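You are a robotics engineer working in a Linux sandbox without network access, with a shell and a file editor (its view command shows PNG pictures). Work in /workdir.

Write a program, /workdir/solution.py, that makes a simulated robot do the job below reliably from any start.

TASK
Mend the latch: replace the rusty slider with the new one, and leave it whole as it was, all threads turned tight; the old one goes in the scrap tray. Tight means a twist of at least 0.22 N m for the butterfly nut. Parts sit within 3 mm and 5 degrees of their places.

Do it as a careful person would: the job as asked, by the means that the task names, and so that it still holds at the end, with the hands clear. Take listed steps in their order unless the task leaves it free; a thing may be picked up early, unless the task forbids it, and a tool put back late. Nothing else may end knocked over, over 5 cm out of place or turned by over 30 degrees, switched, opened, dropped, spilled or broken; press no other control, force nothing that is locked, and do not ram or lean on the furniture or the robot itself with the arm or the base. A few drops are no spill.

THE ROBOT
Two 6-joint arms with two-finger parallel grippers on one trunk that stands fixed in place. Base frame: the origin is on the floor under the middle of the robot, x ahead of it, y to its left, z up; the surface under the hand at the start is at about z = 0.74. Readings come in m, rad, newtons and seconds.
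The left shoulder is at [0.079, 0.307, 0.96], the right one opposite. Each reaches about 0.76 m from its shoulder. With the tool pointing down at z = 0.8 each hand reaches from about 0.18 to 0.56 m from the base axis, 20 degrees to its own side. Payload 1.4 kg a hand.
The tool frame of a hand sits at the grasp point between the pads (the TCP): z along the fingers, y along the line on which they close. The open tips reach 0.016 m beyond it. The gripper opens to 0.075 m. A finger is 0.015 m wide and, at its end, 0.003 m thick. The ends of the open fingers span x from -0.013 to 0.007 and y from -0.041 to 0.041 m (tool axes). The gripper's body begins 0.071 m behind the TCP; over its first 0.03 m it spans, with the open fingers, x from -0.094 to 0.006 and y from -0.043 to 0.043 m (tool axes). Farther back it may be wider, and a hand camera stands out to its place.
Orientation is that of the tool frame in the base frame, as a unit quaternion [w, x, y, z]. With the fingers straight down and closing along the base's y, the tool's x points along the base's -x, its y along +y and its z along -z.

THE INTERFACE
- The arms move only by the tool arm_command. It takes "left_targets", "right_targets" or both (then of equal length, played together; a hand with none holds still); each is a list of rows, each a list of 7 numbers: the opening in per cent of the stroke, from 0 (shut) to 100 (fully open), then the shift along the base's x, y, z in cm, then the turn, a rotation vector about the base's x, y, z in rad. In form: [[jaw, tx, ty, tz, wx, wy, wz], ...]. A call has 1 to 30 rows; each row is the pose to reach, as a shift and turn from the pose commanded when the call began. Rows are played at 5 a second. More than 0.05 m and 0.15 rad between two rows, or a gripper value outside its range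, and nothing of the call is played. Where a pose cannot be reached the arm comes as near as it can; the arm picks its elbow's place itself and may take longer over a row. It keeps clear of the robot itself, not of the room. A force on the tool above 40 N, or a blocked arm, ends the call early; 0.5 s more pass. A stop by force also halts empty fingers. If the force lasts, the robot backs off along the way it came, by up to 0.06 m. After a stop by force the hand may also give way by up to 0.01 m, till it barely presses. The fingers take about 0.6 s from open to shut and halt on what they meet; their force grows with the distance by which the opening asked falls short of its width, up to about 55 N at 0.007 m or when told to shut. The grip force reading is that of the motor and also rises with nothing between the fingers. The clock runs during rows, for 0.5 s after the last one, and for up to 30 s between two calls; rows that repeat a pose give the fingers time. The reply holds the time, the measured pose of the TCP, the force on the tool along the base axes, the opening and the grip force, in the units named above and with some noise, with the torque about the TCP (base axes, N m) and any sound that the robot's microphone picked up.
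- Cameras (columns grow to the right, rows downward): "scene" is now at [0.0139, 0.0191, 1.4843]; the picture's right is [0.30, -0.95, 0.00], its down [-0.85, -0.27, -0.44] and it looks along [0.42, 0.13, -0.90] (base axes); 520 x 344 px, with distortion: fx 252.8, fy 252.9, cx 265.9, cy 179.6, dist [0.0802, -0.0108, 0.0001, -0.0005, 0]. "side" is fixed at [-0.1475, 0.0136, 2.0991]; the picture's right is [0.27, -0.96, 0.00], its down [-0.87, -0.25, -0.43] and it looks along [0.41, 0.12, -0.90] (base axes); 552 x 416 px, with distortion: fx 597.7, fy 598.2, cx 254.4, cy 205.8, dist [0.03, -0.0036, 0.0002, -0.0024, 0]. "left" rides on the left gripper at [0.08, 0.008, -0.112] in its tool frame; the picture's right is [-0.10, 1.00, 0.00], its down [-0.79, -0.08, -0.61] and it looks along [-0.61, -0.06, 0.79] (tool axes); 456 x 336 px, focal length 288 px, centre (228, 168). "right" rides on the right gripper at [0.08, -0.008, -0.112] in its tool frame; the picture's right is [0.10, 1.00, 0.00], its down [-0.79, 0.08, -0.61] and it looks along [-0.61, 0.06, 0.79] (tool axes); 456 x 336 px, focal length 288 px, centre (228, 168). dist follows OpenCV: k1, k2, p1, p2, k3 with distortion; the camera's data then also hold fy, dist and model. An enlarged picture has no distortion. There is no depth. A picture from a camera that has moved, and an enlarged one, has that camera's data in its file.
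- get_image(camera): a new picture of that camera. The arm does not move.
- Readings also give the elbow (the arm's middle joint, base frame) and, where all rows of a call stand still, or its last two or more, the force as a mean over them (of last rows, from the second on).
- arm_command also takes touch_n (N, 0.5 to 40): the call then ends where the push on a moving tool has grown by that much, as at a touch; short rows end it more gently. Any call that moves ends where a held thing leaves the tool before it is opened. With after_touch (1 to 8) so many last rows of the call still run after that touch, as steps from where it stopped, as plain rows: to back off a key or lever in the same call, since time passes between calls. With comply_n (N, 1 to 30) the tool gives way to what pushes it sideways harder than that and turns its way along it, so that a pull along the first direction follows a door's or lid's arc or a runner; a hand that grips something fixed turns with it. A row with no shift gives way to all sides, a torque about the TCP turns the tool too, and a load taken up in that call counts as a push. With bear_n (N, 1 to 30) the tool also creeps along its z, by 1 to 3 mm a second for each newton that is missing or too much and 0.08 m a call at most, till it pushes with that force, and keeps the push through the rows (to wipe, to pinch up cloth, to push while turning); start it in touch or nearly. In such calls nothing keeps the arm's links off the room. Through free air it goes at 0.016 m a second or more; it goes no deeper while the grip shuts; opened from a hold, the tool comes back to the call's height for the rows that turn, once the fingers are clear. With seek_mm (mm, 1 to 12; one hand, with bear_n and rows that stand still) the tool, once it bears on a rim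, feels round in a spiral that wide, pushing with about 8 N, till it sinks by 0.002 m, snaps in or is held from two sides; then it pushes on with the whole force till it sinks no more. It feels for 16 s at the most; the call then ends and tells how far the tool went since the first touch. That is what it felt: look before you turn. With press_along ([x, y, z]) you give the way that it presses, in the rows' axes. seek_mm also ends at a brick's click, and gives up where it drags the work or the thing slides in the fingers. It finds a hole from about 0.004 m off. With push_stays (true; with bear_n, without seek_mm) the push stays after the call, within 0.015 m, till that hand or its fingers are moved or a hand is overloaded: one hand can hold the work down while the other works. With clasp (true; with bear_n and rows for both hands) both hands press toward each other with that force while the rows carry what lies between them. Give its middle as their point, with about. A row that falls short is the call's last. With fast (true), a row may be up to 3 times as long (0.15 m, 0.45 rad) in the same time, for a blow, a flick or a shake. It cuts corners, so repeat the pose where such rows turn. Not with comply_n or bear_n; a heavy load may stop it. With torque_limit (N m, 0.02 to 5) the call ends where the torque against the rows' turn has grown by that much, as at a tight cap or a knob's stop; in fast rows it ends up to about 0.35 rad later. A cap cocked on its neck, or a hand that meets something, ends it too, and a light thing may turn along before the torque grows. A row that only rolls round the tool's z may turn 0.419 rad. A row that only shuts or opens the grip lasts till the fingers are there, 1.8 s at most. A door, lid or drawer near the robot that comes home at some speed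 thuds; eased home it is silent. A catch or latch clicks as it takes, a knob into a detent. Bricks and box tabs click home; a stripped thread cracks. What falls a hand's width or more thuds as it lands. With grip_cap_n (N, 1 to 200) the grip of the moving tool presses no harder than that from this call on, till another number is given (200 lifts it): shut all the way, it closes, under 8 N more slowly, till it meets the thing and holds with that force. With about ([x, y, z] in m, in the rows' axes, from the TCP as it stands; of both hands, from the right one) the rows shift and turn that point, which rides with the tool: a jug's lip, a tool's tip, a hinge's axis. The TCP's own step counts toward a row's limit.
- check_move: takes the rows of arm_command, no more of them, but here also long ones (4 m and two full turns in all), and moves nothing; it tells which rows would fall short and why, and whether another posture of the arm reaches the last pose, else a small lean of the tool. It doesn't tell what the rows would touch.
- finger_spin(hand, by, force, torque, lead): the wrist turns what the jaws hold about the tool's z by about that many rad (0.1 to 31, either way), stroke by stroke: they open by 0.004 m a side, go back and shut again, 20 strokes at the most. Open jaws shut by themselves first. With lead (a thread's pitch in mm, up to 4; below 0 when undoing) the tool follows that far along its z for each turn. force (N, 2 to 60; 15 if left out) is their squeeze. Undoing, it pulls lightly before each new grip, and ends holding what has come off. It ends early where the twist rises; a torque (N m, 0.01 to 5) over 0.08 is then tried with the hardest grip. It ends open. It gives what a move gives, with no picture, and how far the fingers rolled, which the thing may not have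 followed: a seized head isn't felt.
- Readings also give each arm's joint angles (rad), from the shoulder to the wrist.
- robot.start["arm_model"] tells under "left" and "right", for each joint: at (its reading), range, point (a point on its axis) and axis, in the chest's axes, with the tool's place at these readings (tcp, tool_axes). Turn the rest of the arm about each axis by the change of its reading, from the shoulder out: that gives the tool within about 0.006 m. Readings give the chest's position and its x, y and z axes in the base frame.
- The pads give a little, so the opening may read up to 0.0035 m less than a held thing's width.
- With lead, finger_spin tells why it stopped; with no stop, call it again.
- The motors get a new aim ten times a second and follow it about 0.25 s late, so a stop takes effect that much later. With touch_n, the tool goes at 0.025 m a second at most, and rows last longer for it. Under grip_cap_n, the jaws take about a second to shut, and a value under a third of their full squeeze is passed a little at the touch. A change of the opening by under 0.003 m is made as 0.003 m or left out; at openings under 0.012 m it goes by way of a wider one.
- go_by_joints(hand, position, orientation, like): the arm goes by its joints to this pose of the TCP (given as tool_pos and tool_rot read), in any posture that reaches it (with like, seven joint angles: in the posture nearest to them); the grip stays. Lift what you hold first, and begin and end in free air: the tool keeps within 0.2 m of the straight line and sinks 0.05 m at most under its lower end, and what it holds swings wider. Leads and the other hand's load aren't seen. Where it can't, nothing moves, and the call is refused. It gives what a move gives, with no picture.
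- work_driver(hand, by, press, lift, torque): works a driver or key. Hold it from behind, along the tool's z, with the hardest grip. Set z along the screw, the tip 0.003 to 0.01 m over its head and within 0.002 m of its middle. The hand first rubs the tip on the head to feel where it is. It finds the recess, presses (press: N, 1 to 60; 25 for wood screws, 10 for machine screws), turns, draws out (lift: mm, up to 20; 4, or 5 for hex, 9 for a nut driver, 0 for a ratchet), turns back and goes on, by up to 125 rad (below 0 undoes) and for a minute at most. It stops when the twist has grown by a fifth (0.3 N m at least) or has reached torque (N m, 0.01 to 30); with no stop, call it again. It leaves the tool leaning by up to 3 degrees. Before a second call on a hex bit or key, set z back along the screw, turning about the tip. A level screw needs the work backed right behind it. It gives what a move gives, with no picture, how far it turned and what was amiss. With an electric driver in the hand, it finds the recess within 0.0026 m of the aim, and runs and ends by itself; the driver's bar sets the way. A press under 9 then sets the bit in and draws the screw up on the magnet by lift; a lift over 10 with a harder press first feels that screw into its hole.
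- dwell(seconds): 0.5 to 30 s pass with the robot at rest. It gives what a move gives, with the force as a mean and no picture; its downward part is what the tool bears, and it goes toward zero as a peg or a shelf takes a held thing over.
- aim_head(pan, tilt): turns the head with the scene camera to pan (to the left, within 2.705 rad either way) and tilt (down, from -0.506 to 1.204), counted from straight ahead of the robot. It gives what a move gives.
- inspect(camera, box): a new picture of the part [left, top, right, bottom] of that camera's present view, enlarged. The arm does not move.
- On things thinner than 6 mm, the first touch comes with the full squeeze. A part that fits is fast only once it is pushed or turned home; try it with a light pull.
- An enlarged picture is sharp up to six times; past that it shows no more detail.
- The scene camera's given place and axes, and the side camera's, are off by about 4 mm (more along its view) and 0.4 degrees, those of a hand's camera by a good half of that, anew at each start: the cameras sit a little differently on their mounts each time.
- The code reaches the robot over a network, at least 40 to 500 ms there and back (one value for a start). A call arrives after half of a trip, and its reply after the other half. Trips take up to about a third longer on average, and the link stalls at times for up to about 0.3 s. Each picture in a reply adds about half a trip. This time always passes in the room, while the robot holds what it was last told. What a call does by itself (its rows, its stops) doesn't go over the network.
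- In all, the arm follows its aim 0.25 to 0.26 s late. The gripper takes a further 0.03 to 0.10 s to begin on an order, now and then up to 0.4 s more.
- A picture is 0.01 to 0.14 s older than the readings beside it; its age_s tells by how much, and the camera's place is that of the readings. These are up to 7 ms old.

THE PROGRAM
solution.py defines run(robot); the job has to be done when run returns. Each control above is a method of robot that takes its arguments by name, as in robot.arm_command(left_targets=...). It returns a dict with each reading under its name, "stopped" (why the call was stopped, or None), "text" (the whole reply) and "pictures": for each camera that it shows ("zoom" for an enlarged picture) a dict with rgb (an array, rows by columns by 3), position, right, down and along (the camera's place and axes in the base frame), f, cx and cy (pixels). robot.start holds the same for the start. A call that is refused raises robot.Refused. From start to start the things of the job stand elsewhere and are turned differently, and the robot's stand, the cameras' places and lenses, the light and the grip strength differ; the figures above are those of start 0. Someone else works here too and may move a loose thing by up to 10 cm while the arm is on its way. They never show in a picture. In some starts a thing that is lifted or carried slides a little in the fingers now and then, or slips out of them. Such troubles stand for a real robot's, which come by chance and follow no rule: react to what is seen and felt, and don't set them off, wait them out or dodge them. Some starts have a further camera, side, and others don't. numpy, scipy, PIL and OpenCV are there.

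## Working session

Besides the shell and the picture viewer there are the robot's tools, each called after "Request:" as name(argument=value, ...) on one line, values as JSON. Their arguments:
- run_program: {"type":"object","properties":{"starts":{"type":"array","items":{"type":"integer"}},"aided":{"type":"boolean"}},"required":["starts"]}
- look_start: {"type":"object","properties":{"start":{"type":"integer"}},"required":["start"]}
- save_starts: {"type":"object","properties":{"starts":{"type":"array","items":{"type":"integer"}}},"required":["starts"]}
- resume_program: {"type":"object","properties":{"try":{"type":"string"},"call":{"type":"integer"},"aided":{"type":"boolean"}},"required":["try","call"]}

Start 0 reads:
time: 0.0
left_tool_pos: [0.3144, 0.4146, 0.9591]
left_tool_rot: [0.004, -0.002, 1.0, 0.002]
left_ft_force: [-0.3, -0.6, 0.9]
left_ft_torque: [-0.01, -0.01, -0.02]
left_width: 0.0749
left_gripper_force: 0.0
left_joint angles: [-0.368, 0.175, 0.0, 1.717, 1.241, 1.571, -0.365]
left_elbow: [0.121, 0.3241, 1.22]
right_tool_pos: [0.2734, 0.0279, 0.9598]
right_tool_rot: [0.008, -0.003, 1.0, 0.001]
right_ft_force: [-0.3, -0.5, -0.9]
right_ft_torque: [0.0, 0.0, 0.02]
right_width: 0.0749
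right_gripper_force: 0.1
right_joint angles: [0.909, 0.572, 0.0, 1.162, 1.395, 1.583, 0.904]
right_elbow: [0.16, -0.1709, 1.1821]
chest position: [-0.0001, -0.0001, 0.9598]
chest axes: [[1.0, -0.0004, 0.0], [0.0004, 1.0, 0.0], [0.0, 0.0, 1.0]]
head pan, tilt: [0.307, 1.112]
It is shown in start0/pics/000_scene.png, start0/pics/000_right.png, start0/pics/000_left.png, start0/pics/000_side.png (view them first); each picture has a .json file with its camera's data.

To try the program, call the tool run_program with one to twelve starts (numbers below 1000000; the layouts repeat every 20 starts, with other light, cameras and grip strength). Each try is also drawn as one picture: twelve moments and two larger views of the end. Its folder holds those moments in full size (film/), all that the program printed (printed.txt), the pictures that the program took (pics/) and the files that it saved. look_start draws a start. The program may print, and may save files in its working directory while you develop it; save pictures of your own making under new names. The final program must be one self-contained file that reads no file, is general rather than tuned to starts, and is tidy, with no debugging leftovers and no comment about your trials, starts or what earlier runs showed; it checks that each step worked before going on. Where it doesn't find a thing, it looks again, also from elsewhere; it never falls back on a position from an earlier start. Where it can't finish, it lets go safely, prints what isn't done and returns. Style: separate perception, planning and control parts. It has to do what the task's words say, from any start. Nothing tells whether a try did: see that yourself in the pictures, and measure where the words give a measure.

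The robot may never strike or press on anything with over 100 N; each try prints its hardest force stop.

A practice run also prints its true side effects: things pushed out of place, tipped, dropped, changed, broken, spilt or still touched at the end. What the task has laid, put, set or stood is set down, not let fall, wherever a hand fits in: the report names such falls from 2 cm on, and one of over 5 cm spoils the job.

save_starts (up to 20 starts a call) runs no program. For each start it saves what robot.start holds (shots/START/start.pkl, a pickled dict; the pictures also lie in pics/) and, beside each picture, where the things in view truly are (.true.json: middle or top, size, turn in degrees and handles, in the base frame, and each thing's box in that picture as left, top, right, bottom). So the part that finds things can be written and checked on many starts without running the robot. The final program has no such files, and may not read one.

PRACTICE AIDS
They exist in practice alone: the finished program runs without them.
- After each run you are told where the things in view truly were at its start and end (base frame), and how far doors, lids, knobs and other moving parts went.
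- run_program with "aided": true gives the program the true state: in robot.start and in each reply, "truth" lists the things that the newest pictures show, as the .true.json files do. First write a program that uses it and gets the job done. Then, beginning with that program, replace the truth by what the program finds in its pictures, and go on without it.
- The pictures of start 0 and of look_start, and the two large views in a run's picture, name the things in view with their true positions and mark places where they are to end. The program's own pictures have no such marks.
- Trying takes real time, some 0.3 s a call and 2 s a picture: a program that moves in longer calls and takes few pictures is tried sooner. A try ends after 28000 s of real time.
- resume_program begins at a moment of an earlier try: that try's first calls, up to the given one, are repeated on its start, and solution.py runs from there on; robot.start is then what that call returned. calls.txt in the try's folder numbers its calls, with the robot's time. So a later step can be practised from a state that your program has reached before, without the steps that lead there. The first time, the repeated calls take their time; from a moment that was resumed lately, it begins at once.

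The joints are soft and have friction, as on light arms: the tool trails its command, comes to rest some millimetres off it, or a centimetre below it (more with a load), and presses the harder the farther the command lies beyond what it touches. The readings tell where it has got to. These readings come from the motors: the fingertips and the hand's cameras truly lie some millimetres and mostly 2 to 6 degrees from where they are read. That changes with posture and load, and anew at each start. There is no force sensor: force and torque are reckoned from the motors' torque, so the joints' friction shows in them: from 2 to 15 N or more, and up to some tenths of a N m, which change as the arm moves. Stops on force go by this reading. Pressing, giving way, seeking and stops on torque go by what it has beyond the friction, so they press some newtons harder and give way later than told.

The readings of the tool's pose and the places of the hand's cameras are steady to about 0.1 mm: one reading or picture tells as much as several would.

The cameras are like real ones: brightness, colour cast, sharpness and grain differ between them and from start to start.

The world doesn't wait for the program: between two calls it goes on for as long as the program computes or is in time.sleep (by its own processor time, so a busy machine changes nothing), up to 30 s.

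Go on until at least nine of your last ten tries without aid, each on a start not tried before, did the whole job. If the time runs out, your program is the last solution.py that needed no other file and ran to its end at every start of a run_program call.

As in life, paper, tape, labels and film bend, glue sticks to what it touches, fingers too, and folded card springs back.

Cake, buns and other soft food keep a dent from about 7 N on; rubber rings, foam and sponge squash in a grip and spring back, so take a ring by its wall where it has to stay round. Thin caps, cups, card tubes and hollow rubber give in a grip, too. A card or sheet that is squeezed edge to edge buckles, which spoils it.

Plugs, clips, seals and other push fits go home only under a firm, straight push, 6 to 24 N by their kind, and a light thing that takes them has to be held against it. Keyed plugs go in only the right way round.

```bash
cd /workdir; ls -laR . | head -50; nproc; free -g; python3 -c "import cv2, scipy, numpy; print(cv2.__version__, scipy.__version__, numpy.__version__)"; python3 --version
```

```text
.:
total 16
drwxr-xr-x  4 agent agent 4096 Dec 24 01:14 .
drwxr-xr-x 22 root  root  4096 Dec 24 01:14 ..
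drwxr-xr-x  2 agent agent 4096 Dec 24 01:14 pics
drwxr-xr-x  3 agent agent 4096 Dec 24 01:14 start0

./pics:
total 8
drwxr-xr-x 2 agent agent 4096 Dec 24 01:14 .
drwxr-xr-x 4 agent agent 4096 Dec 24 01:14 ..

./start0:
total 12
drwxr-xr-x 3 agent agent 4096 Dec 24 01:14 .
drwxr-xr-x 4 agent agent 4096 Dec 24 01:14 ..
drwxr-xr-x 2 agent agent 4096 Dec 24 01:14 pics

./start0/pics:
total 1168
drwxr-xr-x 2 agent agent   4096 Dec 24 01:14 .
drwxr-xr-x 3 agent agent   4096 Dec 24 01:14 ..
-rw-r--r-- 1 agent agent    198 Jan  1  1970 000_left.json
-rw-r--r-- 1 agent agent 224114 Jan  1  1970 000_left.png
-rw-r--r-- 1 agent agent    199 Jan  1  1970 000_right.json
-rw-r--r-- 1 agent agent 255852 Jan  1  1970 000_right.png
-rw-r--r-- 1 agent agent    277 Jan  1  1970 000_scene.json
-rw-r--r-- 1 agent agent 291580 Jan  1  1970 000_scene.png
-rw-r--r-- 1 agent agent    276 Jan  1  1970 000_side.json
-rw-r--r-- 1 agent agent 390611 Jan  1  1970 000_side.png
2
               total        used        free      shared  buff/cache   available
Mem:               3           0           3           0           0           3
Swap:              0           0           0
4.12.0 1.16.1 2.3.5
Python 3.13.15
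```

View /workdir/start0/pics/000_scene.png

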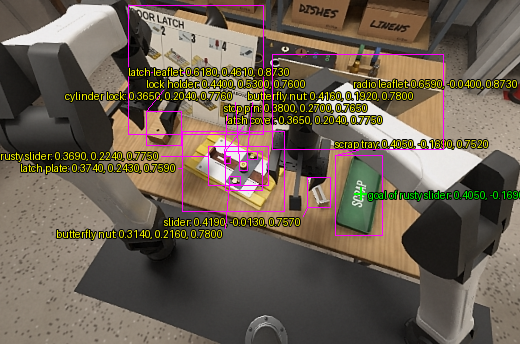

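View /workdir/start0/pics/000_right.png

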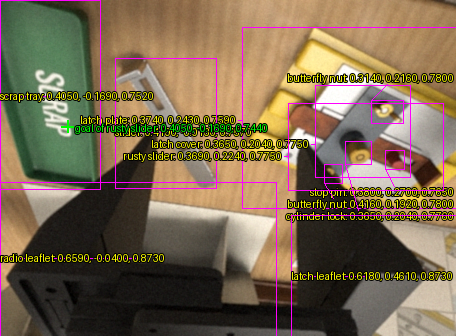

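View /workdir/start0/pics/000_left.png

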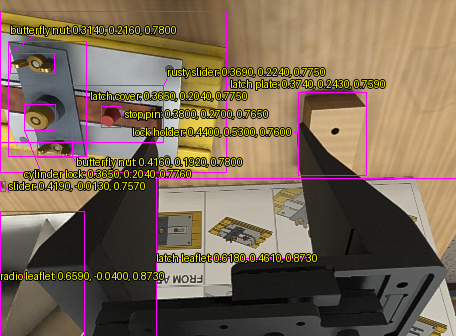

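View /workdir/start0/pics/000_side.png

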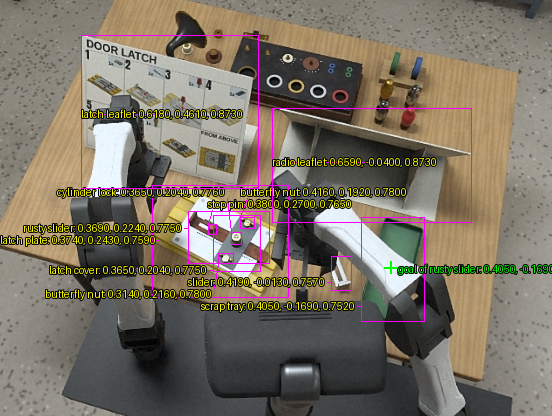

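Request:
save_starts(starts=[0,1,2,3,4,5,6,7,8,9,10,11,12,13,14,15,16,17,18,19])

```text
shots/0: start.pkl, pics/000_scene.true.json, pics/000_right.true.json, pics/000_left.true.json, pics/000_side.true.json
shots/1: start.pkl, pics/000_scene.true.json, pics/000_right.true.json, pics/000_left.true.json, pics/000_side.true.json
shots/2: start.pkl, pics/000_scene.true.json, pics/000_right.true.json, pics/000_left.true.json, pics/000_side.true.json
shots/3: start.pkl, pics/000_scene.true.json, pics/000_right.true.json, pics/000_left.true.json, pics/000_side.true.json
shots/4: start.pkl, pics/000_scene.true.json, pics/000_right.true.json, pics/000_left.true.json, pics/000_side.true.json
shots/5: start.pkl, pics/000_scene.true.json, pics/000_right.true.json, pics/000_left.true.json, pics/000_side.true.json
shots/6: start.pkl, pics/000_scene.true.json, pics/000_right.true.json, pics/000_left.true.json, pics/000_side.true.json
shots/7: start.pkl, pics/000_scene.true.json, pics/000_right.true.json, pics/000_left.true.json, pics/000_side.true.json
shots/8: start.pkl, pics/000_scene.true.json, pics/000_right.true.json, pics/000_left.true.json, pics/000_side.true.json
shots/9: start.pkl, pics/000_scene.true.json, pics/000_right.true.json, pics/000_left.true.json, pics/000_side.true.json
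shots/10: start.pkl, pics/000_scene.true.json, pics/000_right.true.json, pics/000_left.true.json, pics/000_side.true.json
shots/11: start.pkl, pics/000_scene.true.json, pics/000_right.true.json, pics/000_left.true.json, pics/000_side.true.json
shots/12: start.pkl, pics/000_scene.true.json, pics/000_right.true.json, pics/000_left.true.json, pics/000_side.true.json
shots/13: start.pkl, pics/000_scene.true.json, pics/000_right.true.json, pics/000_left.true.json, pics/000_side.true.json
shots/14: start.pkl, pics/000_scene.true.json, pics/000_right.true.json, pics/000_left.true.json, pics/000_side.true.json
shots/15: start.pkl, pics/000_scene.true.json, pics/000_right.true.json, pics/000_left.true.json, pics/000_side.true.json
shots/16: start.pkl, pics/000_scene.true.json, pics/000_right.true.json, pics/000_left.true.json, pics/000_side.true.json
shots/17: start.pkl, pics/000_scene.true.json, pics/000_right.true.json, pics/000_left.true.json, pics/000_side.true.json
shots/18: start.pkl, pics/000_scene.true.json, pics/000_right.true.json, pics/000_left.true.json, pics/000_side.true.json
shots/19: start.pkl, pics/000_scene.true.json, pics/000_right.true.json, pics/000_left.true.json, pics/000_side.true.json
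```

```bash
cd /workdir; cat start0/pics/*.json; ls -R shots | head -40
```

```text
{"position": [0.2343, 0.4213, 1.0686], "right": [0.0934, 0.9956, 0.0047], "down": [0.7813, -0.0761, 0.6195], "along": [0.6172, -0.0541, -0.785], "f": 288.4, "cx": 228.0, "cy": 168.0, "age_s": 0.042}{"position": [0.1926, 0.0205, 1.0713], "right": [-0.1041, 0.9946, -0.0007], "down": [0.7763, 0.0817, 0.6249], "along": [0.6217, 0.0645, -0.7806], "f": 288.4, "cx": 228.0, "cy": 168.0, "age_s": 0.023}{"position": [0.0139, 0.0191, 1.4843], "right": [0.3027, -0.9531, 0.0], "down": [-0.8543, -0.2713, -0.4434], "along": [0.4226, 0.1342, -0.8963], "f": 252.8, "cx": 265.9, "cy": 179.6, "fy": 252.9, "dist": [0.0802, -0.0108, 0.0001, -0.0005, 0], "model": "radial", "age_s": 0.035}{"position": [-0.1475, 0.0136, 2.0991], "right": [0.2728, -0.9621, 0.0], "down": [-0.8685, -0.2463, -0.4303], "along": [0.4139, 0.1174, -0.9027], "f": 597.7, "cx": 254.4, "cy": 205.8, "fy": 598.2, "dist": [0.03, -0.0036, 0.0002, -0.0024, 0], "model": "radial", "age_s": 0.043}shots:
0
1
10
11
12
13
14
15
16
17
18
19
2
3
4
5
6
7
8
9

shots/0:
pics
start.pkl

shots/0/pics:
000_left.json
000_left.png
000_left.true.json
000_right.json
000_right.png
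000_right.true.json
000_scene.json
000_scene.png
000_scene.true.json
000_side.json
000_side.png
000_side.true.json
```

```bash
cd /workdir; cat shots/0/pics/000_side.true.json; echo; python3 -c "
import pickle
s=pickle.load(open('shots/0/start.pkl','rb'))
for k,v in s.items():
    if k=='pictures':
        for c,p in v.items(): print(c,{a:(b if a!='rgb' else b.shape) for a,b in p.items()})
    else: print(k,':',v)
"
```

```text
{"time_s": 0.0, "things": [{"name": "latch plate", "centre": [0.374, 0.243, 0.759], "size": [0.3, 0.176, 0.038], "yaw": -103.0, "tilt": 0, "foot_top_z": [0.74, 0.778], "box": [152, 185, 288, 297]}, {"name": "slider", "centre": [0.419, -0.013, 0.757], "size": [0.21, 0.03, 0.034], "yaw": 32.0, "tilt": 0, "foot_top_z": [0.74, 0.774], "box": [331, 256, 351, 290]}, {"name": "latch cover", "centre": [0.365, 0.204, 0.775], "size": [0.056, 0.134, 0.02], "yaw": -103.0, "tilt": 0, "foot_top_z": [0.765, 0.785], "box": [213, 215, 260, 271]}, {"name": "stop pin", "centre": [0.38, 0.27, 0.765], "size": [0.018, 0.018, 0.039], "yaw": -103.0, "tilt": 0, "foot_top_z": [0.746, 0.785], "box": [208, 224, 216, 234]}, {"name": "butterfly nut", "centre": [0.314, 0.216, 0.78], "size": [0.038, 0.016, 0.022], "yaw": -103.0, "tilt": 0, "foot_top_z": [0.769, 0.791], "box": [218, 253, 233, 263]}, {"name": "butterfly nut", "centre": [0.416, 0.192, 0.78], "size": [0.038, 0.016, 0.022], "yaw": -103.0, "tilt": 0, "foot_top_z": [0.769, 0.791], "box": [240, 217, 254, 228]}, {"name": "cylinder lock", "centre": [0.365, 0.204, 0.776], "size": [0.024, 0.024, 0.053], "yaw": -103.0, "tilt": 0, "foot_top_z": [0.75, 0.803], "box": [231, 232, 241, 244]}, {"name": "rusty slider", "centre": [0.369, 0.224, 0.775], "size": [0.21, 0.03, 0.034], "yaw": -103.0, "tilt": 0, "foot_top_z": [0.758, 0.792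], "box": [188, 211, 269, 263]}, {"name": "scrap", "top": [0.405, -0.169, 0.744], "size": [0.094, 0.244], "yaw": -93.0}, {"name": "lock holder", "centre": [0.44, 0.53, 0.76], "size": [0.06, 0.11, 0.04], "yaw": -90.0, "tilt": 0, "foot_top_z": [0.74, 0.78]}, {"name": "scrap tray", "centre": [0.405, -0.169, 0.752], "size": [0.1, 0.25, 0.025], "yaw": -93.0, "tilt": 0, "foot_top_z": [0.74, 0.765], "box": [361, 217, 424, 321]}, {"name": "latch leaflet", "centre": [0.618, 0.461, 0.873], "size": [0.42, 0.193, 0.265], "yaw": -91.0, "tilt": 0, "foot_top_z": [0.74, 1.005], "box": [81, 35, 258, 188]}, {"name": "radio leaflet", "centre": [0.659, -0.04, 0.873], "size": [0.42, 0.193, 0.265], "yaw": 90.0, "tilt": 0, "foot_top_z": [0.74, 1.005], "box": [272, 108, 471, 222]}]}
stopped : None
text : time: 0.0
left_tool_pos: [0.3144, 0.4146, 0.9591]
left_tool_rot: [0.004, -0.002, 1.0, 0.002]
left_ft_force: [-0.3, -0.6, 0.9]
left_ft_torque: [-0.01, -0.01, -0.02]
left_width: 0.0749
left_gripper_force: 0.0
left_joint angles: [-0.368, 0.175, 0.0, 1.717, 1.241, 1.571, -0.365]
left_elbow: [0.121, 0.3241, 1.22]
right_tool_pos: [0.2734, 0.0279, 0.9598]
right_tool_rot: [0.008, -0.003, 1.0, 0.001]
right_ft_force: [-0.3, -0.5, -0.9]
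right_ft_torque: [0.0, 0.0, 0.02]
right_width: 0.0749
right_gripper_force: 0.1
right_joint angles: [0.909, 0.572, 0.0, 1.162, 1.395, 1.583, 0.904]
right_elbow: [0.16, -0.1709, 1.1821]
chest position: [-0.0001, -0.0001, 0.9598]
chest axes: [[1.0, -0.0004, 0.0], [0.0004, 1.0, 0.0], [0.0, 0.0, 1.0]]
head pan, tilt: [0.307, 1.112]
time : 0.0
left_tool_pos : [0.3144, 0.4146, 0.9591]
left_tool_rot : [0.004, -0.002, 1.0, 0.002]
left_ft_force : [-0.3, -0.6, 0.9]
left_ft_torque : [-0.01, -0.01, -0.02]
left_width : 0.0749
left_gripper_force : 0.0
left_joint angles : [-0.368, 0.175, 0.0, 1.717, 1.241, 1.571, -0.365]
left_elbow : [0.121, 0.3241, 1.22]
right_tool_pos : [0.2734, 0.0279, 0.9598]
right_tool_rot : [0.008, -0.003, 1.0, 0.001]
right_ft_force : [-0.3, -0.5, -0.9]
right_ft_torque : [0.0, 0.0, 0.02]
right_width : 0.0749
right_gripper_force : 0.1
right_joint angles : [0.909, 0.572, 0.0, 1.162, 1.395, 1.583, 0.904]
right_elbow : [0.16, -0.1709, 1.1821]
chest position : [-0.0001, -0.0001, 0.9598]
chest axes : [[1.0, -0.0004, 0.0], [0.0004, 1.0, 0.0], [0.0, 0.0, 1.0]]
head pan, tilt : [0.307, 1.112]
scene {'position': array([0.0139, 0.0191, 1.4843]), 'right': array([ 0.3027, -0.9531,  0.    ]), 'down': array([-0.8543, -0.2713, -0.4434]), 'along': array([ 0.4226,  0.1342, -0.8963]), 'f': 252.8, 'cx': 265.9, 'cy': 179.6, 'fy': 252.9, 'dist': array([ 0.0802, -0.0108,  0.0001, -0.0005,  0.    ]), 'model': 'radial', 'age_s': 0.035, 'rgb': (344, 520, 3)}
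right {'position': array([0.1926, 0.0205, 1.0713]), 'right': array([-1.041e-01,  9.946e-01, -7.000e-04]), 'down': array([0.7763, 0.0817, 0.6249]), 'along': array([ 0.6217,  0.0645, -0.7806]), 'f': 288.4, 'cx': 228.0, 'cy': 168.0, 'age_s': 0.023, 'rgb': (336, 456, 3)}
left {'position': array([0.2343, 0.4213, 1.0686]), 'right': array([0.0934, 0.9956, 0.0047]), 'down': array([ 0.7813, -0.0761,  0.6195]), 'along': array([ 0.6172, -0.0541, -0.785 ]), 'f': 288.4, 'cx': 228.0, 'cy': 168.0, 'age_s': 0.042, 'rgb': (336, 456, 3)}
side {'position': array([-0.1475,  0.0136,  2.0991]), 'right': array([ 0.2728, -0.9621,  0.    ]), 'down': array([-0.8685, -0.2463, -0.4303]), 'along': array([ 0.4139,  0.1174, -0.9027]), 'f': 597.7, 'cx': 254.4, 'cy': 205.8, 'fy': 598.2, 'dist': array([ 0.03  , -0.0036,  0.0002, -0.0024,  0.    ]), 'model': 'radial', 'age_s': 0.043, 'rgb': (416, 552, 3)}
arm_model : {'left': {'at': [-0.36739, 0.17383, 0.0, 1.71775, 1.24006, 1.57097, -0.36425], 'range': [[-2.58309, 3.01942], [-1.53589, 2.05949], [0.0, 0.0], [0.03491, 3.05433], [-1.53589, 1.53589], [0.03491, 3.10669], [-2.05949, 2.05949]], 'point': [[0.06, 0.3, -0.0409], [0.0787, 0.3072, 0.0], [0.0787, 0.3072, 0.0], [0.1213, 0.3236, 0.26], [0.3559, 0.4139, 0.2397], [0.3935, 0.4284, 0.1661], [0.3569, 0.4143, 0.1304]], 'axis': [[0.0, 0.0, -1.0], [-0.3592, 0.9332, 0.0], [0.0, 0.0, 0.0], [-0.3592, 0.9332, 0.0], [-0.3592, 0.9332, 0.0], [0.9332, 0.3592, 0.0099], [-0.0091, -0.0037, 1.0]], 'slides': [False, False, False, False, False, False, False], 'tcp': [0.3141, 0.4146, -0.001], 'tool_axes': [[-1.0, -0.0032, -0.0092], [-0.0032, 1.0, 0.0037], [0.0091, 0.0037, -1.0]]}, 'right': {'at': [0.90984, 0.57299, 0.0, 1.16256, 1.39522, 1.58249, 0.90408], 'range': [[-2.58309, 3.01942], [-1.53589, 2.05949], [0.0, 0.0], [0.03491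, 3.05433], [-1.53589, 1.53589], [0.03491, 3.10669], [-2.05949, 2.05949]], 'point': [[0.06, -0.3, -0.0409], [0.0723, -0.2842, 0.0], [0.0723, -0.2842, 0.0], [0.1601, -0.1712, 0.2218], [0.3145, 0.0274, 0.2408], [0.3393, 0.0592, 0.1672], [0.3156, 0.028, 0.1315]], 'axis': [[0.0, 0.0, 1.0], [-0.7894, 0.6138, 0.0], [0.0, 0.0, 0.0], [-0.7894, 0.6138, 0.0], [-0.7894, 0.6138, 0.0], [-0.6138, -0.7894, -0.0106], [0.0158, 0.0011, -0.9999]], 'slides': [False, False, False, False, False, False, False], 'tcp': [0.2736, 0.0279, -0.0002], 'tool_axes': [[-0.9999, -0.0057, -0.0158], [-0.0058, 1.0, 0.0011], [0.0158, 0.0011, -0.9999]]}}
```

```bash
cd /workdir; python3 -c "
import json,pickle,glob
for s in range(20):
    T={}
    for f in sorted(glob.glob(f'shots/{s}/pics/*.true.json')):
        k=0
        for t in json.load(open(f))['things']:
            n=t['name']
            if n=='butterfly nut': n+=str(t['centre'])
            T[n]=t
    st=pickle.load(open(f'shots/{s}/start.pkl','rb'))
    print(s, st['left_tool_pos'],st['right_tool_pos'],st['head pan, tilt'], st['chest position'])
    for n,t in sorted(T.items()):
        print('    ',t['name'],t.get('centre',t.get('top')),t['size'],t['yaw'],t.get('foot_top_z'))
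" > all.txt; head -100 all.txt; cut -d'[' -f1 all.txt | sort | uniq -c | sort -rn | head -40
```

```text
0 [0.3144, 0.4146, 0.9591] [0.2734, 0.0279, 0.9598] [0.307, 1.112] [-0.0001, -0.0001, 0.9598]
     butterfly nut [0.314, 0.216, 0.78] [0.038, 0.016, 0.022] -103.0 [0.769, 0.791]
     butterfly nut [0.416, 0.192, 0.78] [0.038, 0.016, 0.022] -103.0 [0.769, 0.791]
     cylinder lock [0.365, 0.204, 0.776] [0.024, 0.024, 0.053] -103.0 [0.75, 0.803]
     latch cover [0.365, 0.204, 0.775] [0.056, 0.134, 0.02] -103.0 [0.765, 0.785]
     latch leaflet [0.618, 0.461, 0.873] [0.42, 0.193, 0.265] -91.0 [0.74, 1.005]
     latch plate [0.374, 0.243, 0.759] [0.3, 0.176, 0.038] -103.0 [0.74, 0.778]
     lock holder [0.44, 0.53, 0.76] [0.06, 0.11, 0.04] -90.0 [0.74, 0.78]
     radio leaflet [0.659, -0.04, 0.873] [0.42, 0.193, 0.265] 90.0 [0.74, 1.005]
     rusty slider [0.369, 0.224, 0.775] [0.21, 0.03, 0.034] -103.0 [0.758, 0.792]
     scrap [0.405, -0.169, 0.744] [0.094, 0.244] -93.0 None
     scrap tray [0.405, -0.169, 0.752] [0.1, 0.25, 0.025] -93.0 [0.74, 0.765]
     slider [0.419, -0.013, 0.757] [0.21, 0.03, 0.034] 32.0 [0.74, 0.774]
     stop pin [0.38, 0.27, 0.765] [0.018, 0.018, 0.039] -103.0 [0.746, 0.785]
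1 [0.2916, 0.3927, 0.9586] [0.27, 0.0383, 0.9826] [0.206, 1.1] [0.0, -0.0001, 0.9601]
     butterfly nut [0.336, 0.233, 0.78] [0.038, 0.016, 0.022] -84.0 [0.769, 0.791]
     butterfly nut [0.44, 0.244, 0.78] [0.038, 0.016, 0.022] -84.0 [0.769, 0.791]
     cylinder lock [0.388, 0.238, 0.776] [0.024, 0.024, 0.053] -84.0 [0.75, 0.803]
     latch cover [0.388, 0.238, 0.775] [0.056, 0.134, 0.02] -84.0 [0.765, 0.785]
     latch leaflet [0.628, 0.461, 0.873] [0.42, 0.193, 0.265] -92.0 [0.74, 1.005]
     latch plate [0.384, 0.278, 0.759] [0.3, 0.176, 0.038] -84.0 [0.74, 0.778]
     lock holder [0.44, 0.53, 0.76] [0.06, 0.11, 0.04] -90.0 [0.74, 0.78]
     radio leaflet [0.659, -0.04, 0.873] [0.42, 0.193, 0.265] 90.0 [0.74, 1.005]
     rusty slider [0.386, 0.258, 0.775] [0.21, 0.03, 0.034] -84.0 [0.758, 0.792]
     scrap [0.378, -0.121, 0.744] [0.094, 0.244] -108.0 None
     scrap tray [0.378, -0.121, 0.752] [0.1, 0.25, 0.025] -108.0 [0.74, 0.765]
     slider [0.367, 0.053, 0.757] [0.21, 0.03, 0.034] -10.0 [0.74, 0.774]
     stop pin [0.381, 0.306, 0.765] [0.018, 0.018, 0.039] -84.0 [0.746, 0.785]
2 [0.3144, 0.2378, 0.959] [0.2734, -0.0206, 0.9597] [0.042, 1.082] [0.0001, -0.0001, 0.9599]
     butterfly nut [0.347, 0.138, 0.78] [0.038, 0.016, 0.022] -82.0 [0.769, 0.791]
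     butterfly nut [0.45, 0.154, 0.78] [0.038, 0.016, 0.022] -82.0 [0.769, 0.791]
     cylinder lock [0.399, 0.146, 0.776] [0.024, 0.024, 0.053] -82.0 [0.75, 0.803]
     latch cover [0.399, 0.146, 0.775] [0.056, 0.134, 0.02] -82.0 [0.765, 0.785]
     latch leaflet [0.636, 0.298, 0.873] [0.42, 0.193, 0.265] -90.0 [0.74, 1.005]
     latch plate [0.393, 0.186, 0.759] [0.3, 0.176, 0.038] -82.0 [0.74, 0.778]
     lock holder [0.44, 0.43, 0.76] [0.06, 0.11, 0.04] -90.0 [0.74, 0.78]
     radio leaflet [0.659, -0.14, 0.873] [0.42, 0.193, 0.265] 90.0 [0.74, 1.005]
     rusty slider [0.396, 0.166, 0.775] [0.21, 0.03, 0.034] -82.0 [0.758, 0.792]
     scrap [0.367, -0.245, 0.744] [0.094, 0.244] -88.0 None
     scrap tray [0.367, -0.245, 0.752] [0.1, 0.25, 0.025] -88.0 [0.74, 0.765]
     slider [0.422, -0.077, 0.757] [0.21, 0.03, 0.034] -165.0 [0.74, 0.774]
     stop pin [0.389, 0.213, 0.765] [0.018, 0.018, 0.039] -82.0 [0.746, 0.785]
3 [0.3084, 0.3961, 0.9591] [0.2689, 0.0284, 0.9603] [0.199, 1.026] [0.0001, 0.0002, 0.9599]
     butterfly nut [0.369, 0.24, 0.78] [0.038, 0.016, 0.022] -73.0 [0.769, 0.791]
     butterfly nut [0.469, 0.27, 0.78] [0.038, 0.016, 0.022] -73.0 [0.769, 0.791]
     cylinder lock [0.419, 0.255, 0.776] [0.024, 0.024, 0.053] -73.0 [0.75, 0.803]
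     latch cover [0.419, 0.255, 0.775] [0.056, 0.134, 0.02] -73.0 [0.765, 0.785]
     latch leaflet [0.674, 0.47, 0.873] [0.42, 0.193, 0.265] -90.0 [0.74, 1.005]
     latch plate [0.408, 0.293, 0.759] [0.3, 0.176, 0.038] -73.0 [0.74, 0.778]
     lock holder [0.49, 0.58, 0.76] [0.06, 0.11, 0.04] -90.0 [0.74, 0.78]
     rusty slider [0.414, 0.274, 0.775] [0.21, 0.03, 0.034] -73.0 [0.758, 0.792]
     scrap [0.451, -0.136, 0.744] [0.094, 0.244] -104.0 None
     scrap tray [0.451, -0.136, 0.752] [0.1, 0.25, 0.025] -104.0 [0.74, 0.765]
     slider [0.472, 0.045, 0.757] [0.21, 0.03, 0.034] 29.0 [0.74, 0.774]
     stop pin [0.4, 0.32, 0.765] [0.018, 0.018, 0.039] -73.0 [0.746, 0.785]
4 [0.2371, 0.3178, 0.9578] [0.2695, 0.0371, 0.9609] [0.19, 1.073] [0.0002, -0.0001, 0.9602]
     butterfly nut [0.37, 0.265, 0.78] [0.038, 0.016, 0.022] -104.0 [0.769, 0.791]
     butterfly nut [0.471, 0.24, 0.78] [0.038, 0.016, 0.022] -104.0 [0.769, 0.791]
     cylinder lock [0.421, 0.252, 0.776] [0.024, 0.024, 0.053] -104.0 [0.75, 0.803]
     latch cover [0.421, 0.252, 0.775] [0.056, 0.134, 0.02] -104.0 [0.765, 0.785]
     latch plate [0.43, 0.291, 0.759] [0.3, 0.176, 0.038] -104.0 [0.74, 0.778]
     lock holder [0.49, 0.58, 0.76] [0.06, 0.11, 0.04] -90.0 [0.74, 0.78]
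     rusty slider [0.425, 0.272, 0.775] [0.21, 0.03, 0.034] -104.0 [0.758, 0.792]
     scrap [0.434, -0.071, 0.744] [0.094, 0.244] -68.0 None
     scrap tray [0.434, -0.071, 0.752] [0.1, 0.25, 0.025] -68.0 [0.74, 0.765]
     slider [0.441, 0.069, 0.757] [0.21, 0.03, 0.034] 173.0 [0.74, 0.774]
     stop pin [0.437, 0.318, 0.765] [0.018, 0.018, 0.039] -104.0 [0.746, 0.785]
5 [0.2806, 0.4056, 0.9588] [0.2731, 0.0326, 0.9592] [0.433, 1.187] [-0.0001, -0.0, 0.96]
     butterfly nut [0.253, 0.26, 0.78] [0.038, 0.016, 0.022] -92.0 [0.769, 0.791]
     butterfly nut [0.356, 0.256, 0.78] [0.038, 0.016, 0.022] -92.0 [0.769, 0.791]
     cylinder lock [0.305, 0.258, 0.776] [0.024, 0.024, 0.053] -92.0 [0.75, 0.803]
     latch cover [0.305, 0.258, 0.775] [0.056, 0.134, 0.02] -92.0 [0.765, 0.785]
     latch leaflet [0.573, 0.448, 0.873] [0.42, 0.193, 0.265] -94.0 [0.74, 1.005]
     latch plate [0.306, 0.298, 0.759] [0.3, 0.176, 0.038] -92.0 [0.74, 0.778]
     lock holder [0.39, 0.53, 0.76] [0.06, 0.11, 0.04] -90.0 [0.74, 0.78]
     radio leaflet [0.609, -0.04, 0.873] [0.42, 0.193, 0.265] 90.0 [0.74, 1.005]
     rusty slider [0.305, 0.278, 0.775] [0.21, 0.03, 0.034] -92.0 [0.758, 0.792]
     scrap [0.32, -0.142, 0.744] [0.094, 0.244] -100.0 None
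     scrap tray [0.32, -0.142, 0.752] [0.1, 0.25, 0.025] -100.0 [0.74, 0.765]
     slider [0.33, 0.038, 0.757] [0.21, 0.03, 0.034] -49.0 [0.74, 0.774]
     stop pin [0.307, 0.326, 0.765] [0.018, 0.018, 0.039] -92.0 [0.746, 0.785]
6 [0.306, 0.2485, 1.0186] [0.271, -0.0362, 0.9607] [0.019, 1.016] [-0.0002, -0.0, 0.9601]
     butterfly nut [0.41, 0.181, 0.78] [0.038, 0.016, 0.022] -101.0 [0.769, 0.791]
     butterfly nut [0.512, 0.161, 0.78] [0.038, 0.016, 0.022] -101.0 [0.769, 0.791]
     cylinder lock [0.461, 0.171, 0.776] [0.024, 0.024, 0.053] -101.0 [0.75, 0.803]
     latch cover [0.461, 0.171, 0.775] [0.056, 0.134, 0.02] -101.0 [0.765, 0.785]
     latch plate [0.468, 0.21, 0.759] [0.3, 0.176, 0.038] -101.0 [0.74, 0.778]
     lock holder [0.54, 0.48, 0.76] [0.06, 0.11, 0.04] -90.0 [0.74, 0.78]
     rusty slider [0.465, 0.19, 0.775] [0.21, 0.03, 0.034] -101.0 [0.758, 0.792]
     scrap [0.492, -0.224, 0.744] [0.094, 0.244] -95.0 None
     scrap tray [0.492, -0.224, 0.752] [0.1, 0.25, 0.025] -95.0 [0.74, 0.765]
     slider [0.522, -0.048, 0.757] [0.21, 0.03, 0.034] 25.0 [0.74, 0.774]
     stop pin [0.474, 0.238, 0.765] [0.018, 0.018, 0.039] -101.0 [0.746, 0.785]
7 [0.3195, 0.3809, 0.9587] [0.2712, -0.0059, 0.96] [-0.075, 1.122] [0.0001, -0.0002, 0.9601]
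     butterfly nut [0.326, 0.218, 0.78] [0.038, 0.016, 0.022] -88.0 [0.769, 0.791]
     butterfly nut [0.43, 0.222, 0.78] [0.038, 0.016, 0.022] -88.0 [0.769, 0.791]
     cylinder lock [0.378, 0.22, 0.776] [0.024, 0.024, 0.053] -88.0 [0.75, 0.803]
     latch cover [0.378, 0.22, 0.775] [0.056, 0.134, 0.02] -88.0 [0.765, 0.785]
     latch leaflet [0.591, 0.42, 0.873] [0.42, 0.193, 0.265] -90.0 [0.74, 1.005]
     latch plate [0.376, 0.26, 0.759] [0.3, 0.176, 0.038] -88.0 [0.74, 0.778]
     40      butterfly nut 
     20      stop pin 
     20      slider 
     20      scrap tray 
     20      scrap 
     20      rusty slider 
     20      latch plate 
     20      latch cover 
     20      cylinder lock 
     19      lock holder 
     16      latch leaflet 
     13      radio leaflet 
      1 9 
      1 8 
      1 7 
      1 6 
      1 5 
      1 4 
      1 3 
      1 2 
      1 19 
      1 18 
      1 17 
      1 16 
      1 15 
      1 14 
      1 13 
      1 12 
      1 11 
      1 10 
      1 1 
      1 0 
```

```bash
cd /workdir; mkdir -p v; python3 -c "
import cv2,numpy as np
ims=[cv2.resize(cv2.imread(f'shots/{s}/pics/000_side.png'),(552,416)) for s in range(12)]
cv2.imwrite('v/a.png',np.vstack([np.hstack(ims[i:i+3]) for i in range(0,12,3)]))
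"
```

```text
(no output)
```

View /workdir/v/a.png

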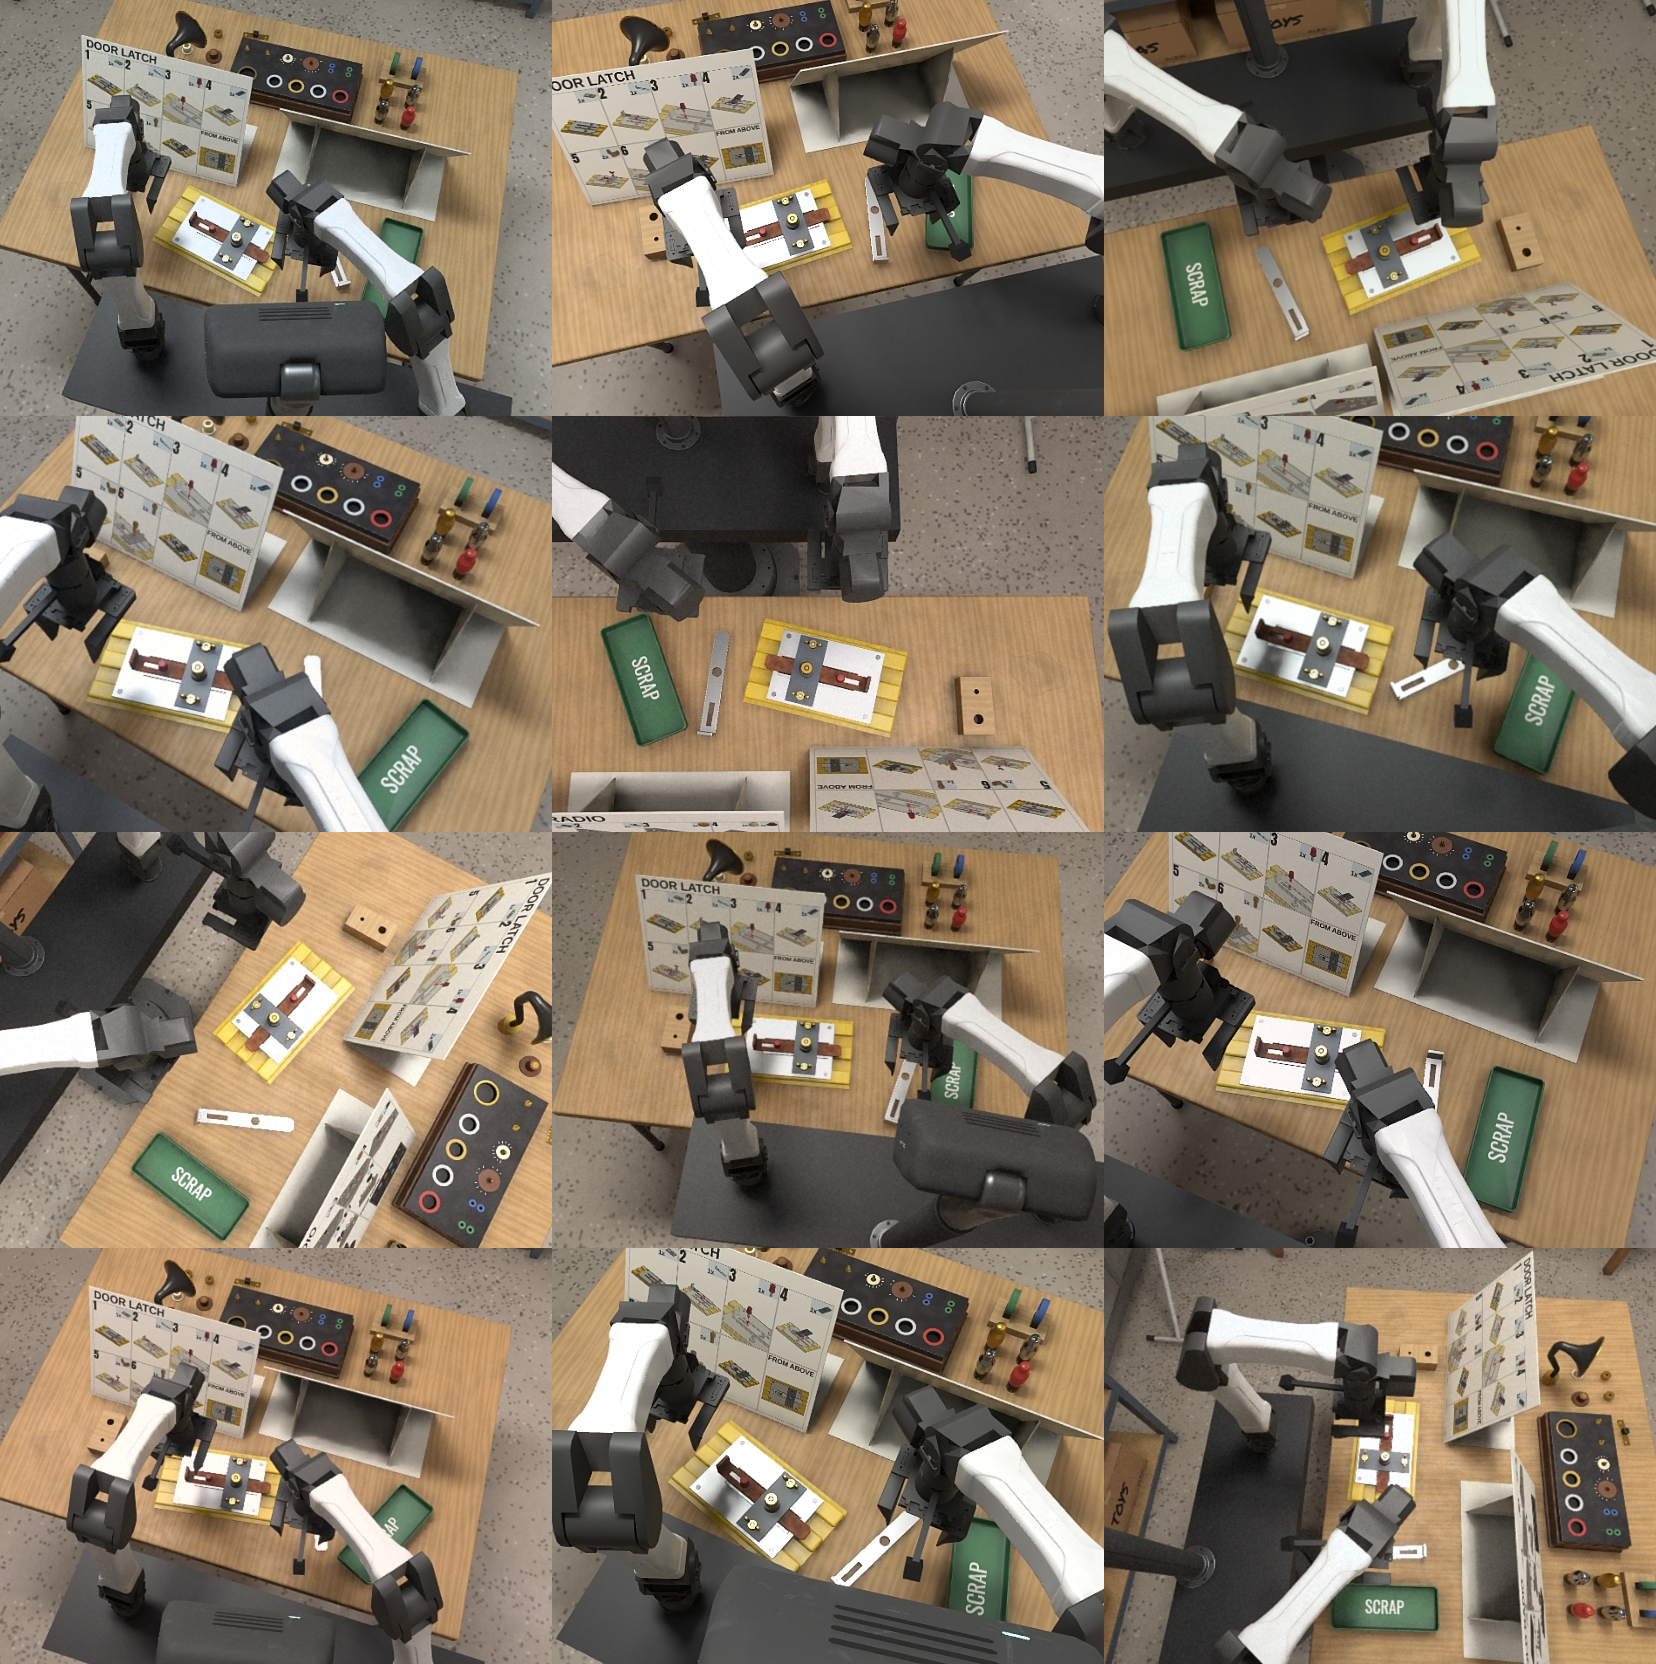

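```bash
cd /workdir; python3 -c "
import json,pickle,glob
for s in range(20):
    T={}
    for f in sorted(glob.glob(f'shots/{s}/pics/*.true.json')):
        for t in json.load(open(f))['things']:
            T[t['name']]=t
    st=pickle.load(open(f'shots/{s}/start.pkl','rb'))
    g=lambda n:(T[n]['centre'][:2],T[n]['yaw']) if n in T else None
    print(s,'plate',g('latch plate'),'sl',g('slider'),'tray',g('scrap tray'),'hold',g('lock holder'),'leaf',g('latch leaflet'), T['latch plate']['foot_top_z'][0], list(st['pictures']), st['pictures']['scene']['rgb'].shape, st['pictures']['scene']['f'], st['pictures']['left']['rgb'].shape, st['pictures']['left']['f'])
"
cat > solution.py <<'E'
import numpy as np, cv2, pickle
def save(n, r):
    for c,p in r['pictures'].items():
        cv2.imwrite(f'{n}_{c}.png', p['rgb'][...,::-1])
def run(robot):
    print([a for a in dir(robot) if not a.startswith('_')])
    r=robot.arm_command(left_targets=[[100,-1*i,2.5*i,0.5*i,0,0,0] for i in range(1,11)], right_targets=[[100,-0.5*i,-4.5*i,0.5*i,0,0,0] for i in range(1,11)])
    print(r['text']); print(r.keys(), r['pictures'].keys())
    r=robot.aim_head(pan=0.6,tilt=0.85)
    print(r['text']); print(r['pictures'].keys())
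    r=robot.get_image(camera='scene')
    print(r['text'])
    p=r['pictures']['scene']
    def proj(X):
        d=np.array(X)-p['position']
        return p['cx']+p['f']*d@p['right']/(d@p['along']), p['cy']+p['f']*d@p['down']/(d@p['along'])
    u,v=proj([0.6,0.461,0.873])
    for (a,b) in [(-35,-20),(35,-20),(-35,20),(35,20)]:
        r=robot.inspect(camera='scene',box=[int(u+a-43),int(v+b-29),int(u+a+43),int(v+b+29)])
    print(r['text'], {k:(x if k!='rgb' else x.shape) for k,x in r['pictures']['zoom'].items()})
    u,v=proj([0.374,0.243,0.77])
    r=robot.inspect(camera='scene',box=[int(u-54),int(v-54),int(u+54),int(v+54)])
    print(r['text'], {k:(x if k!='rgb' else x.shape) for k,x in r['pictures']['zoom'].items()})
E
```

```text
0 plate ([0.374, 0.243], -103.0) sl ([0.419, -0.013], 32.0) tray ([0.405, -0.169], -93.0) hold ([0.44, 0.53], -90.0) leaf ([0.618, 0.461], -91.0) 0.74 ['scene', 'right', 'left', 'side'] (344, 520, 3) 252.8 (336, 456, 3) 288.4
1 plate ([0.384, 0.278], -84.0) sl ([0.367, 0.053], -10.0) tray ([0.378, -0.121], -108.0) hold ([0.44, 0.53], -90.0) leaf ([0.628, 0.461], -92.0) 0.74 ['scene', 'right', 'left', 'side'] (344, 520, 3) 238.4 (336, 456, 3) 288.4
2 plate ([0.393, 0.186], -82.0) sl ([0.422, -0.077], -165.0) tray ([0.367, -0.245], -88.0) hold ([0.44, 0.43], -90.0) leaf ([0.636, 0.298], -90.0) 0.74 ['scene', 'right', 'left', 'side'] (344, 520, 3) 213.7 (336, 456, 3) 288.4
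3 plate ([0.408, 0.293], -73.0) sl ([0.472, 0.045], 29.0) tray ([0.451, -0.136], -104.0) hold ([0.49, 0.58], -90.0) leaf ([0.674, 0.47], -90.0) 0.74 ['scene', 'right', 'left', 'side'] (344, 520, 3) 199.6 (336, 456, 3) 288.4
4 plate ([0.43, 0.291], -104.0) sl ([0.441, 0.069], 173.0) tray ([0.434, -0.071], -68.0) hold ([0.49, 0.58], -90.0) leaf None 0.74 ['scene', 'right', 'left', 'side'] (344, 520, 3) 226.2 (336, 456, 3) 288.4
5 plate ([0.306, 0.298], -92.0) sl ([0.33, 0.038], -49.0) tray ([0.32, -0.142], -100.0) hold ([0.39, 0.53], -90.0) leaf ([0.573, 0.448], -94.0) 0.74 ['scene', 'right', 'left', 'side'] (344, 520, 3) 239.4 (336, 456, 3) 288.4
6 plate ([0.468, 0.21], -101.0) sl ([0.522, -0.048], 25.0) tray ([0.492, -0.224], -95.0) hold ([0.54, 0.48], -90.0) leaf None 0.74 ['scene', 'right', 'left', 'side'] (344, 520, 3) 260.7 (336, 456, 3) 288.4
7 plate ([0.376, 0.26], -88.0) sl ([0.321, -0.017], -14.0) tray ([0.345, -0.134], -95.0) hold ([0.39, 0.53], -90.0) leaf ([0.591, 0.42], -90.0) 0.74 ['scene', 'right', 'left', 'side'] (344, 520, 3) 191.5 (336, 456, 3) 288.4
8 plate ([0.466, 0.187], -76.0) sl ([0.469, -0.071], -166.0) tray ([0.469, -0.212], -86.0) hold ([0.54, 0.48], -90.0) leaf ([0.725, 0.365], -92.0) 0.74 ['scene', 'right', 'left', 'side'] (344, 520, 3) 222.2 (336, 456, 3) 288.4
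9 plate ([0.404, 0.218], -82.0) sl ([0.415, -0.036], -164.0) tray ([0.398, -0.199], -116.0) hold ([0.44, 0.53], -90.0) leaf ([0.633, 0.412], -91.0) 0.74 ['scene', 'right', 'left', 'side'] (344, 520, 3) 209.9 (336, 456, 3) 288.4
10 plate ([0.286, 0.288], -106.0) sl ([0.288, 0.045], -22.0) tray ([0.295, -0.141], -77.0) hold ([0.34, 0.58], -90.0) leaf ([0.541, 0.47], -90.0) 0.74 ['scene', 'right', 'left', 'side'] (344, 520, 3) 233.6 (336, 456, 3) 288.4
11 plate ([0.359, 0.343], -92.0) sl ([0.366, 0.068], -174.0) tray ([0.377, -0.056], -88.0) hold None leaf None 0.74 ['scene', 'right', 'left', 'side'] (344, 520, 3) 195.2 (336, 456, 3) 288.4
12 plate ([0.352, 0.314], -85.0) sl ([0.399, 0.07], 154.0) tray ([0.374, -0.112], -109.0) hold ([0.44, 0.58], -90.0) leaf ([0.622, 0.522], -90.0) 0.74 ['scene', 'right', 'left', 'side'] (344, 520, 3) 214.2 (336, 456, 3) 288.4
13 plate ([0.354, 0.337], -95.0) sl ([0.361, 0.096], 18.0) tray ([0.409, -0.117], -72.0) hold ([0.44, 0.58], -90.0) leaf ([0.623, 0.521], -94.0) 0.74 ['scene', 'right', 'left', 'side'] (344, 520, 3) 262.6 (336, 456, 3) 288.4
14 plate ([0.317, 0.307], -108.0) sl ([0.325, 0.075], 6.0) tray ([0.359, -0.141], -120.0) hold ([0.39, 0.53], -90.0) leaf ([0.575, 0.419], -90.0) 0.74 ['scene', 'right', 'left', 'side'] (344, 520, 3) 234.0 (336, 456, 3) 288.4
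15 plate ([0.387, 0.169], -104.0) sl ([0.436, -0.044], -173.0) tray ([0.408, -0.199], -98.0) hold ([0.44, 0.53], -90.0) leaf ([0.636, 0.399], -91.0) 0.74 ['scene', 'right', 'left', 'side'] (344, 520, 3) 215.2 (336, 456, 3) 288.4
16 plate ([0.337, 0.196], -88.0) sl ([0.338, -0.056], 29.0) tray ([0.359, -0.222], -78.0) hold ([0.39, 0.48], -90.0) leaf ([0.574, 0.364], -88.0) 0.74 ['scene', 'right', 'left', 'side'] (344, 520, 3) 272.3 (336, 456, 3) 288.4
17 plate ([0.416, 0.172], -83.0) sl ([0.384, -0.052], -10.0) tray ([0.434, -0.158], -94.0) hold ([0.49, 0.53], -90.0) leaf ([0.681, 0.444], -92.0) 0.74 ['scene', 'right', 'left', 'side'] (344, 520, 3) 195.5 (336, 456, 3) 288.4
18 plate ([0.434, 0.222], -95.0) sl ([0.432, -0.02], 27.0) tray ([0.432, -0.231], -99.0) hold ([0.49, 0.48], -90.0) leaf ([0.671, 0.364], -87.0) 0.74 ['scene', 'right', 'left', 'side'] (344, 520, 3) 191.1 (336, 456, 3) 288.4
19 plate ([0.409, 0.266], -74.0) sl ([0.389, 0.008], -5.0) tray ([0.463, -0.122], -84.0) hold ([0.49, 0.58], -90.0) leaf None 0.74 ['scene', 'right', 'left', 'side'] (344, 520, 3) 226.6 (336, 456, 3) 288.4
```

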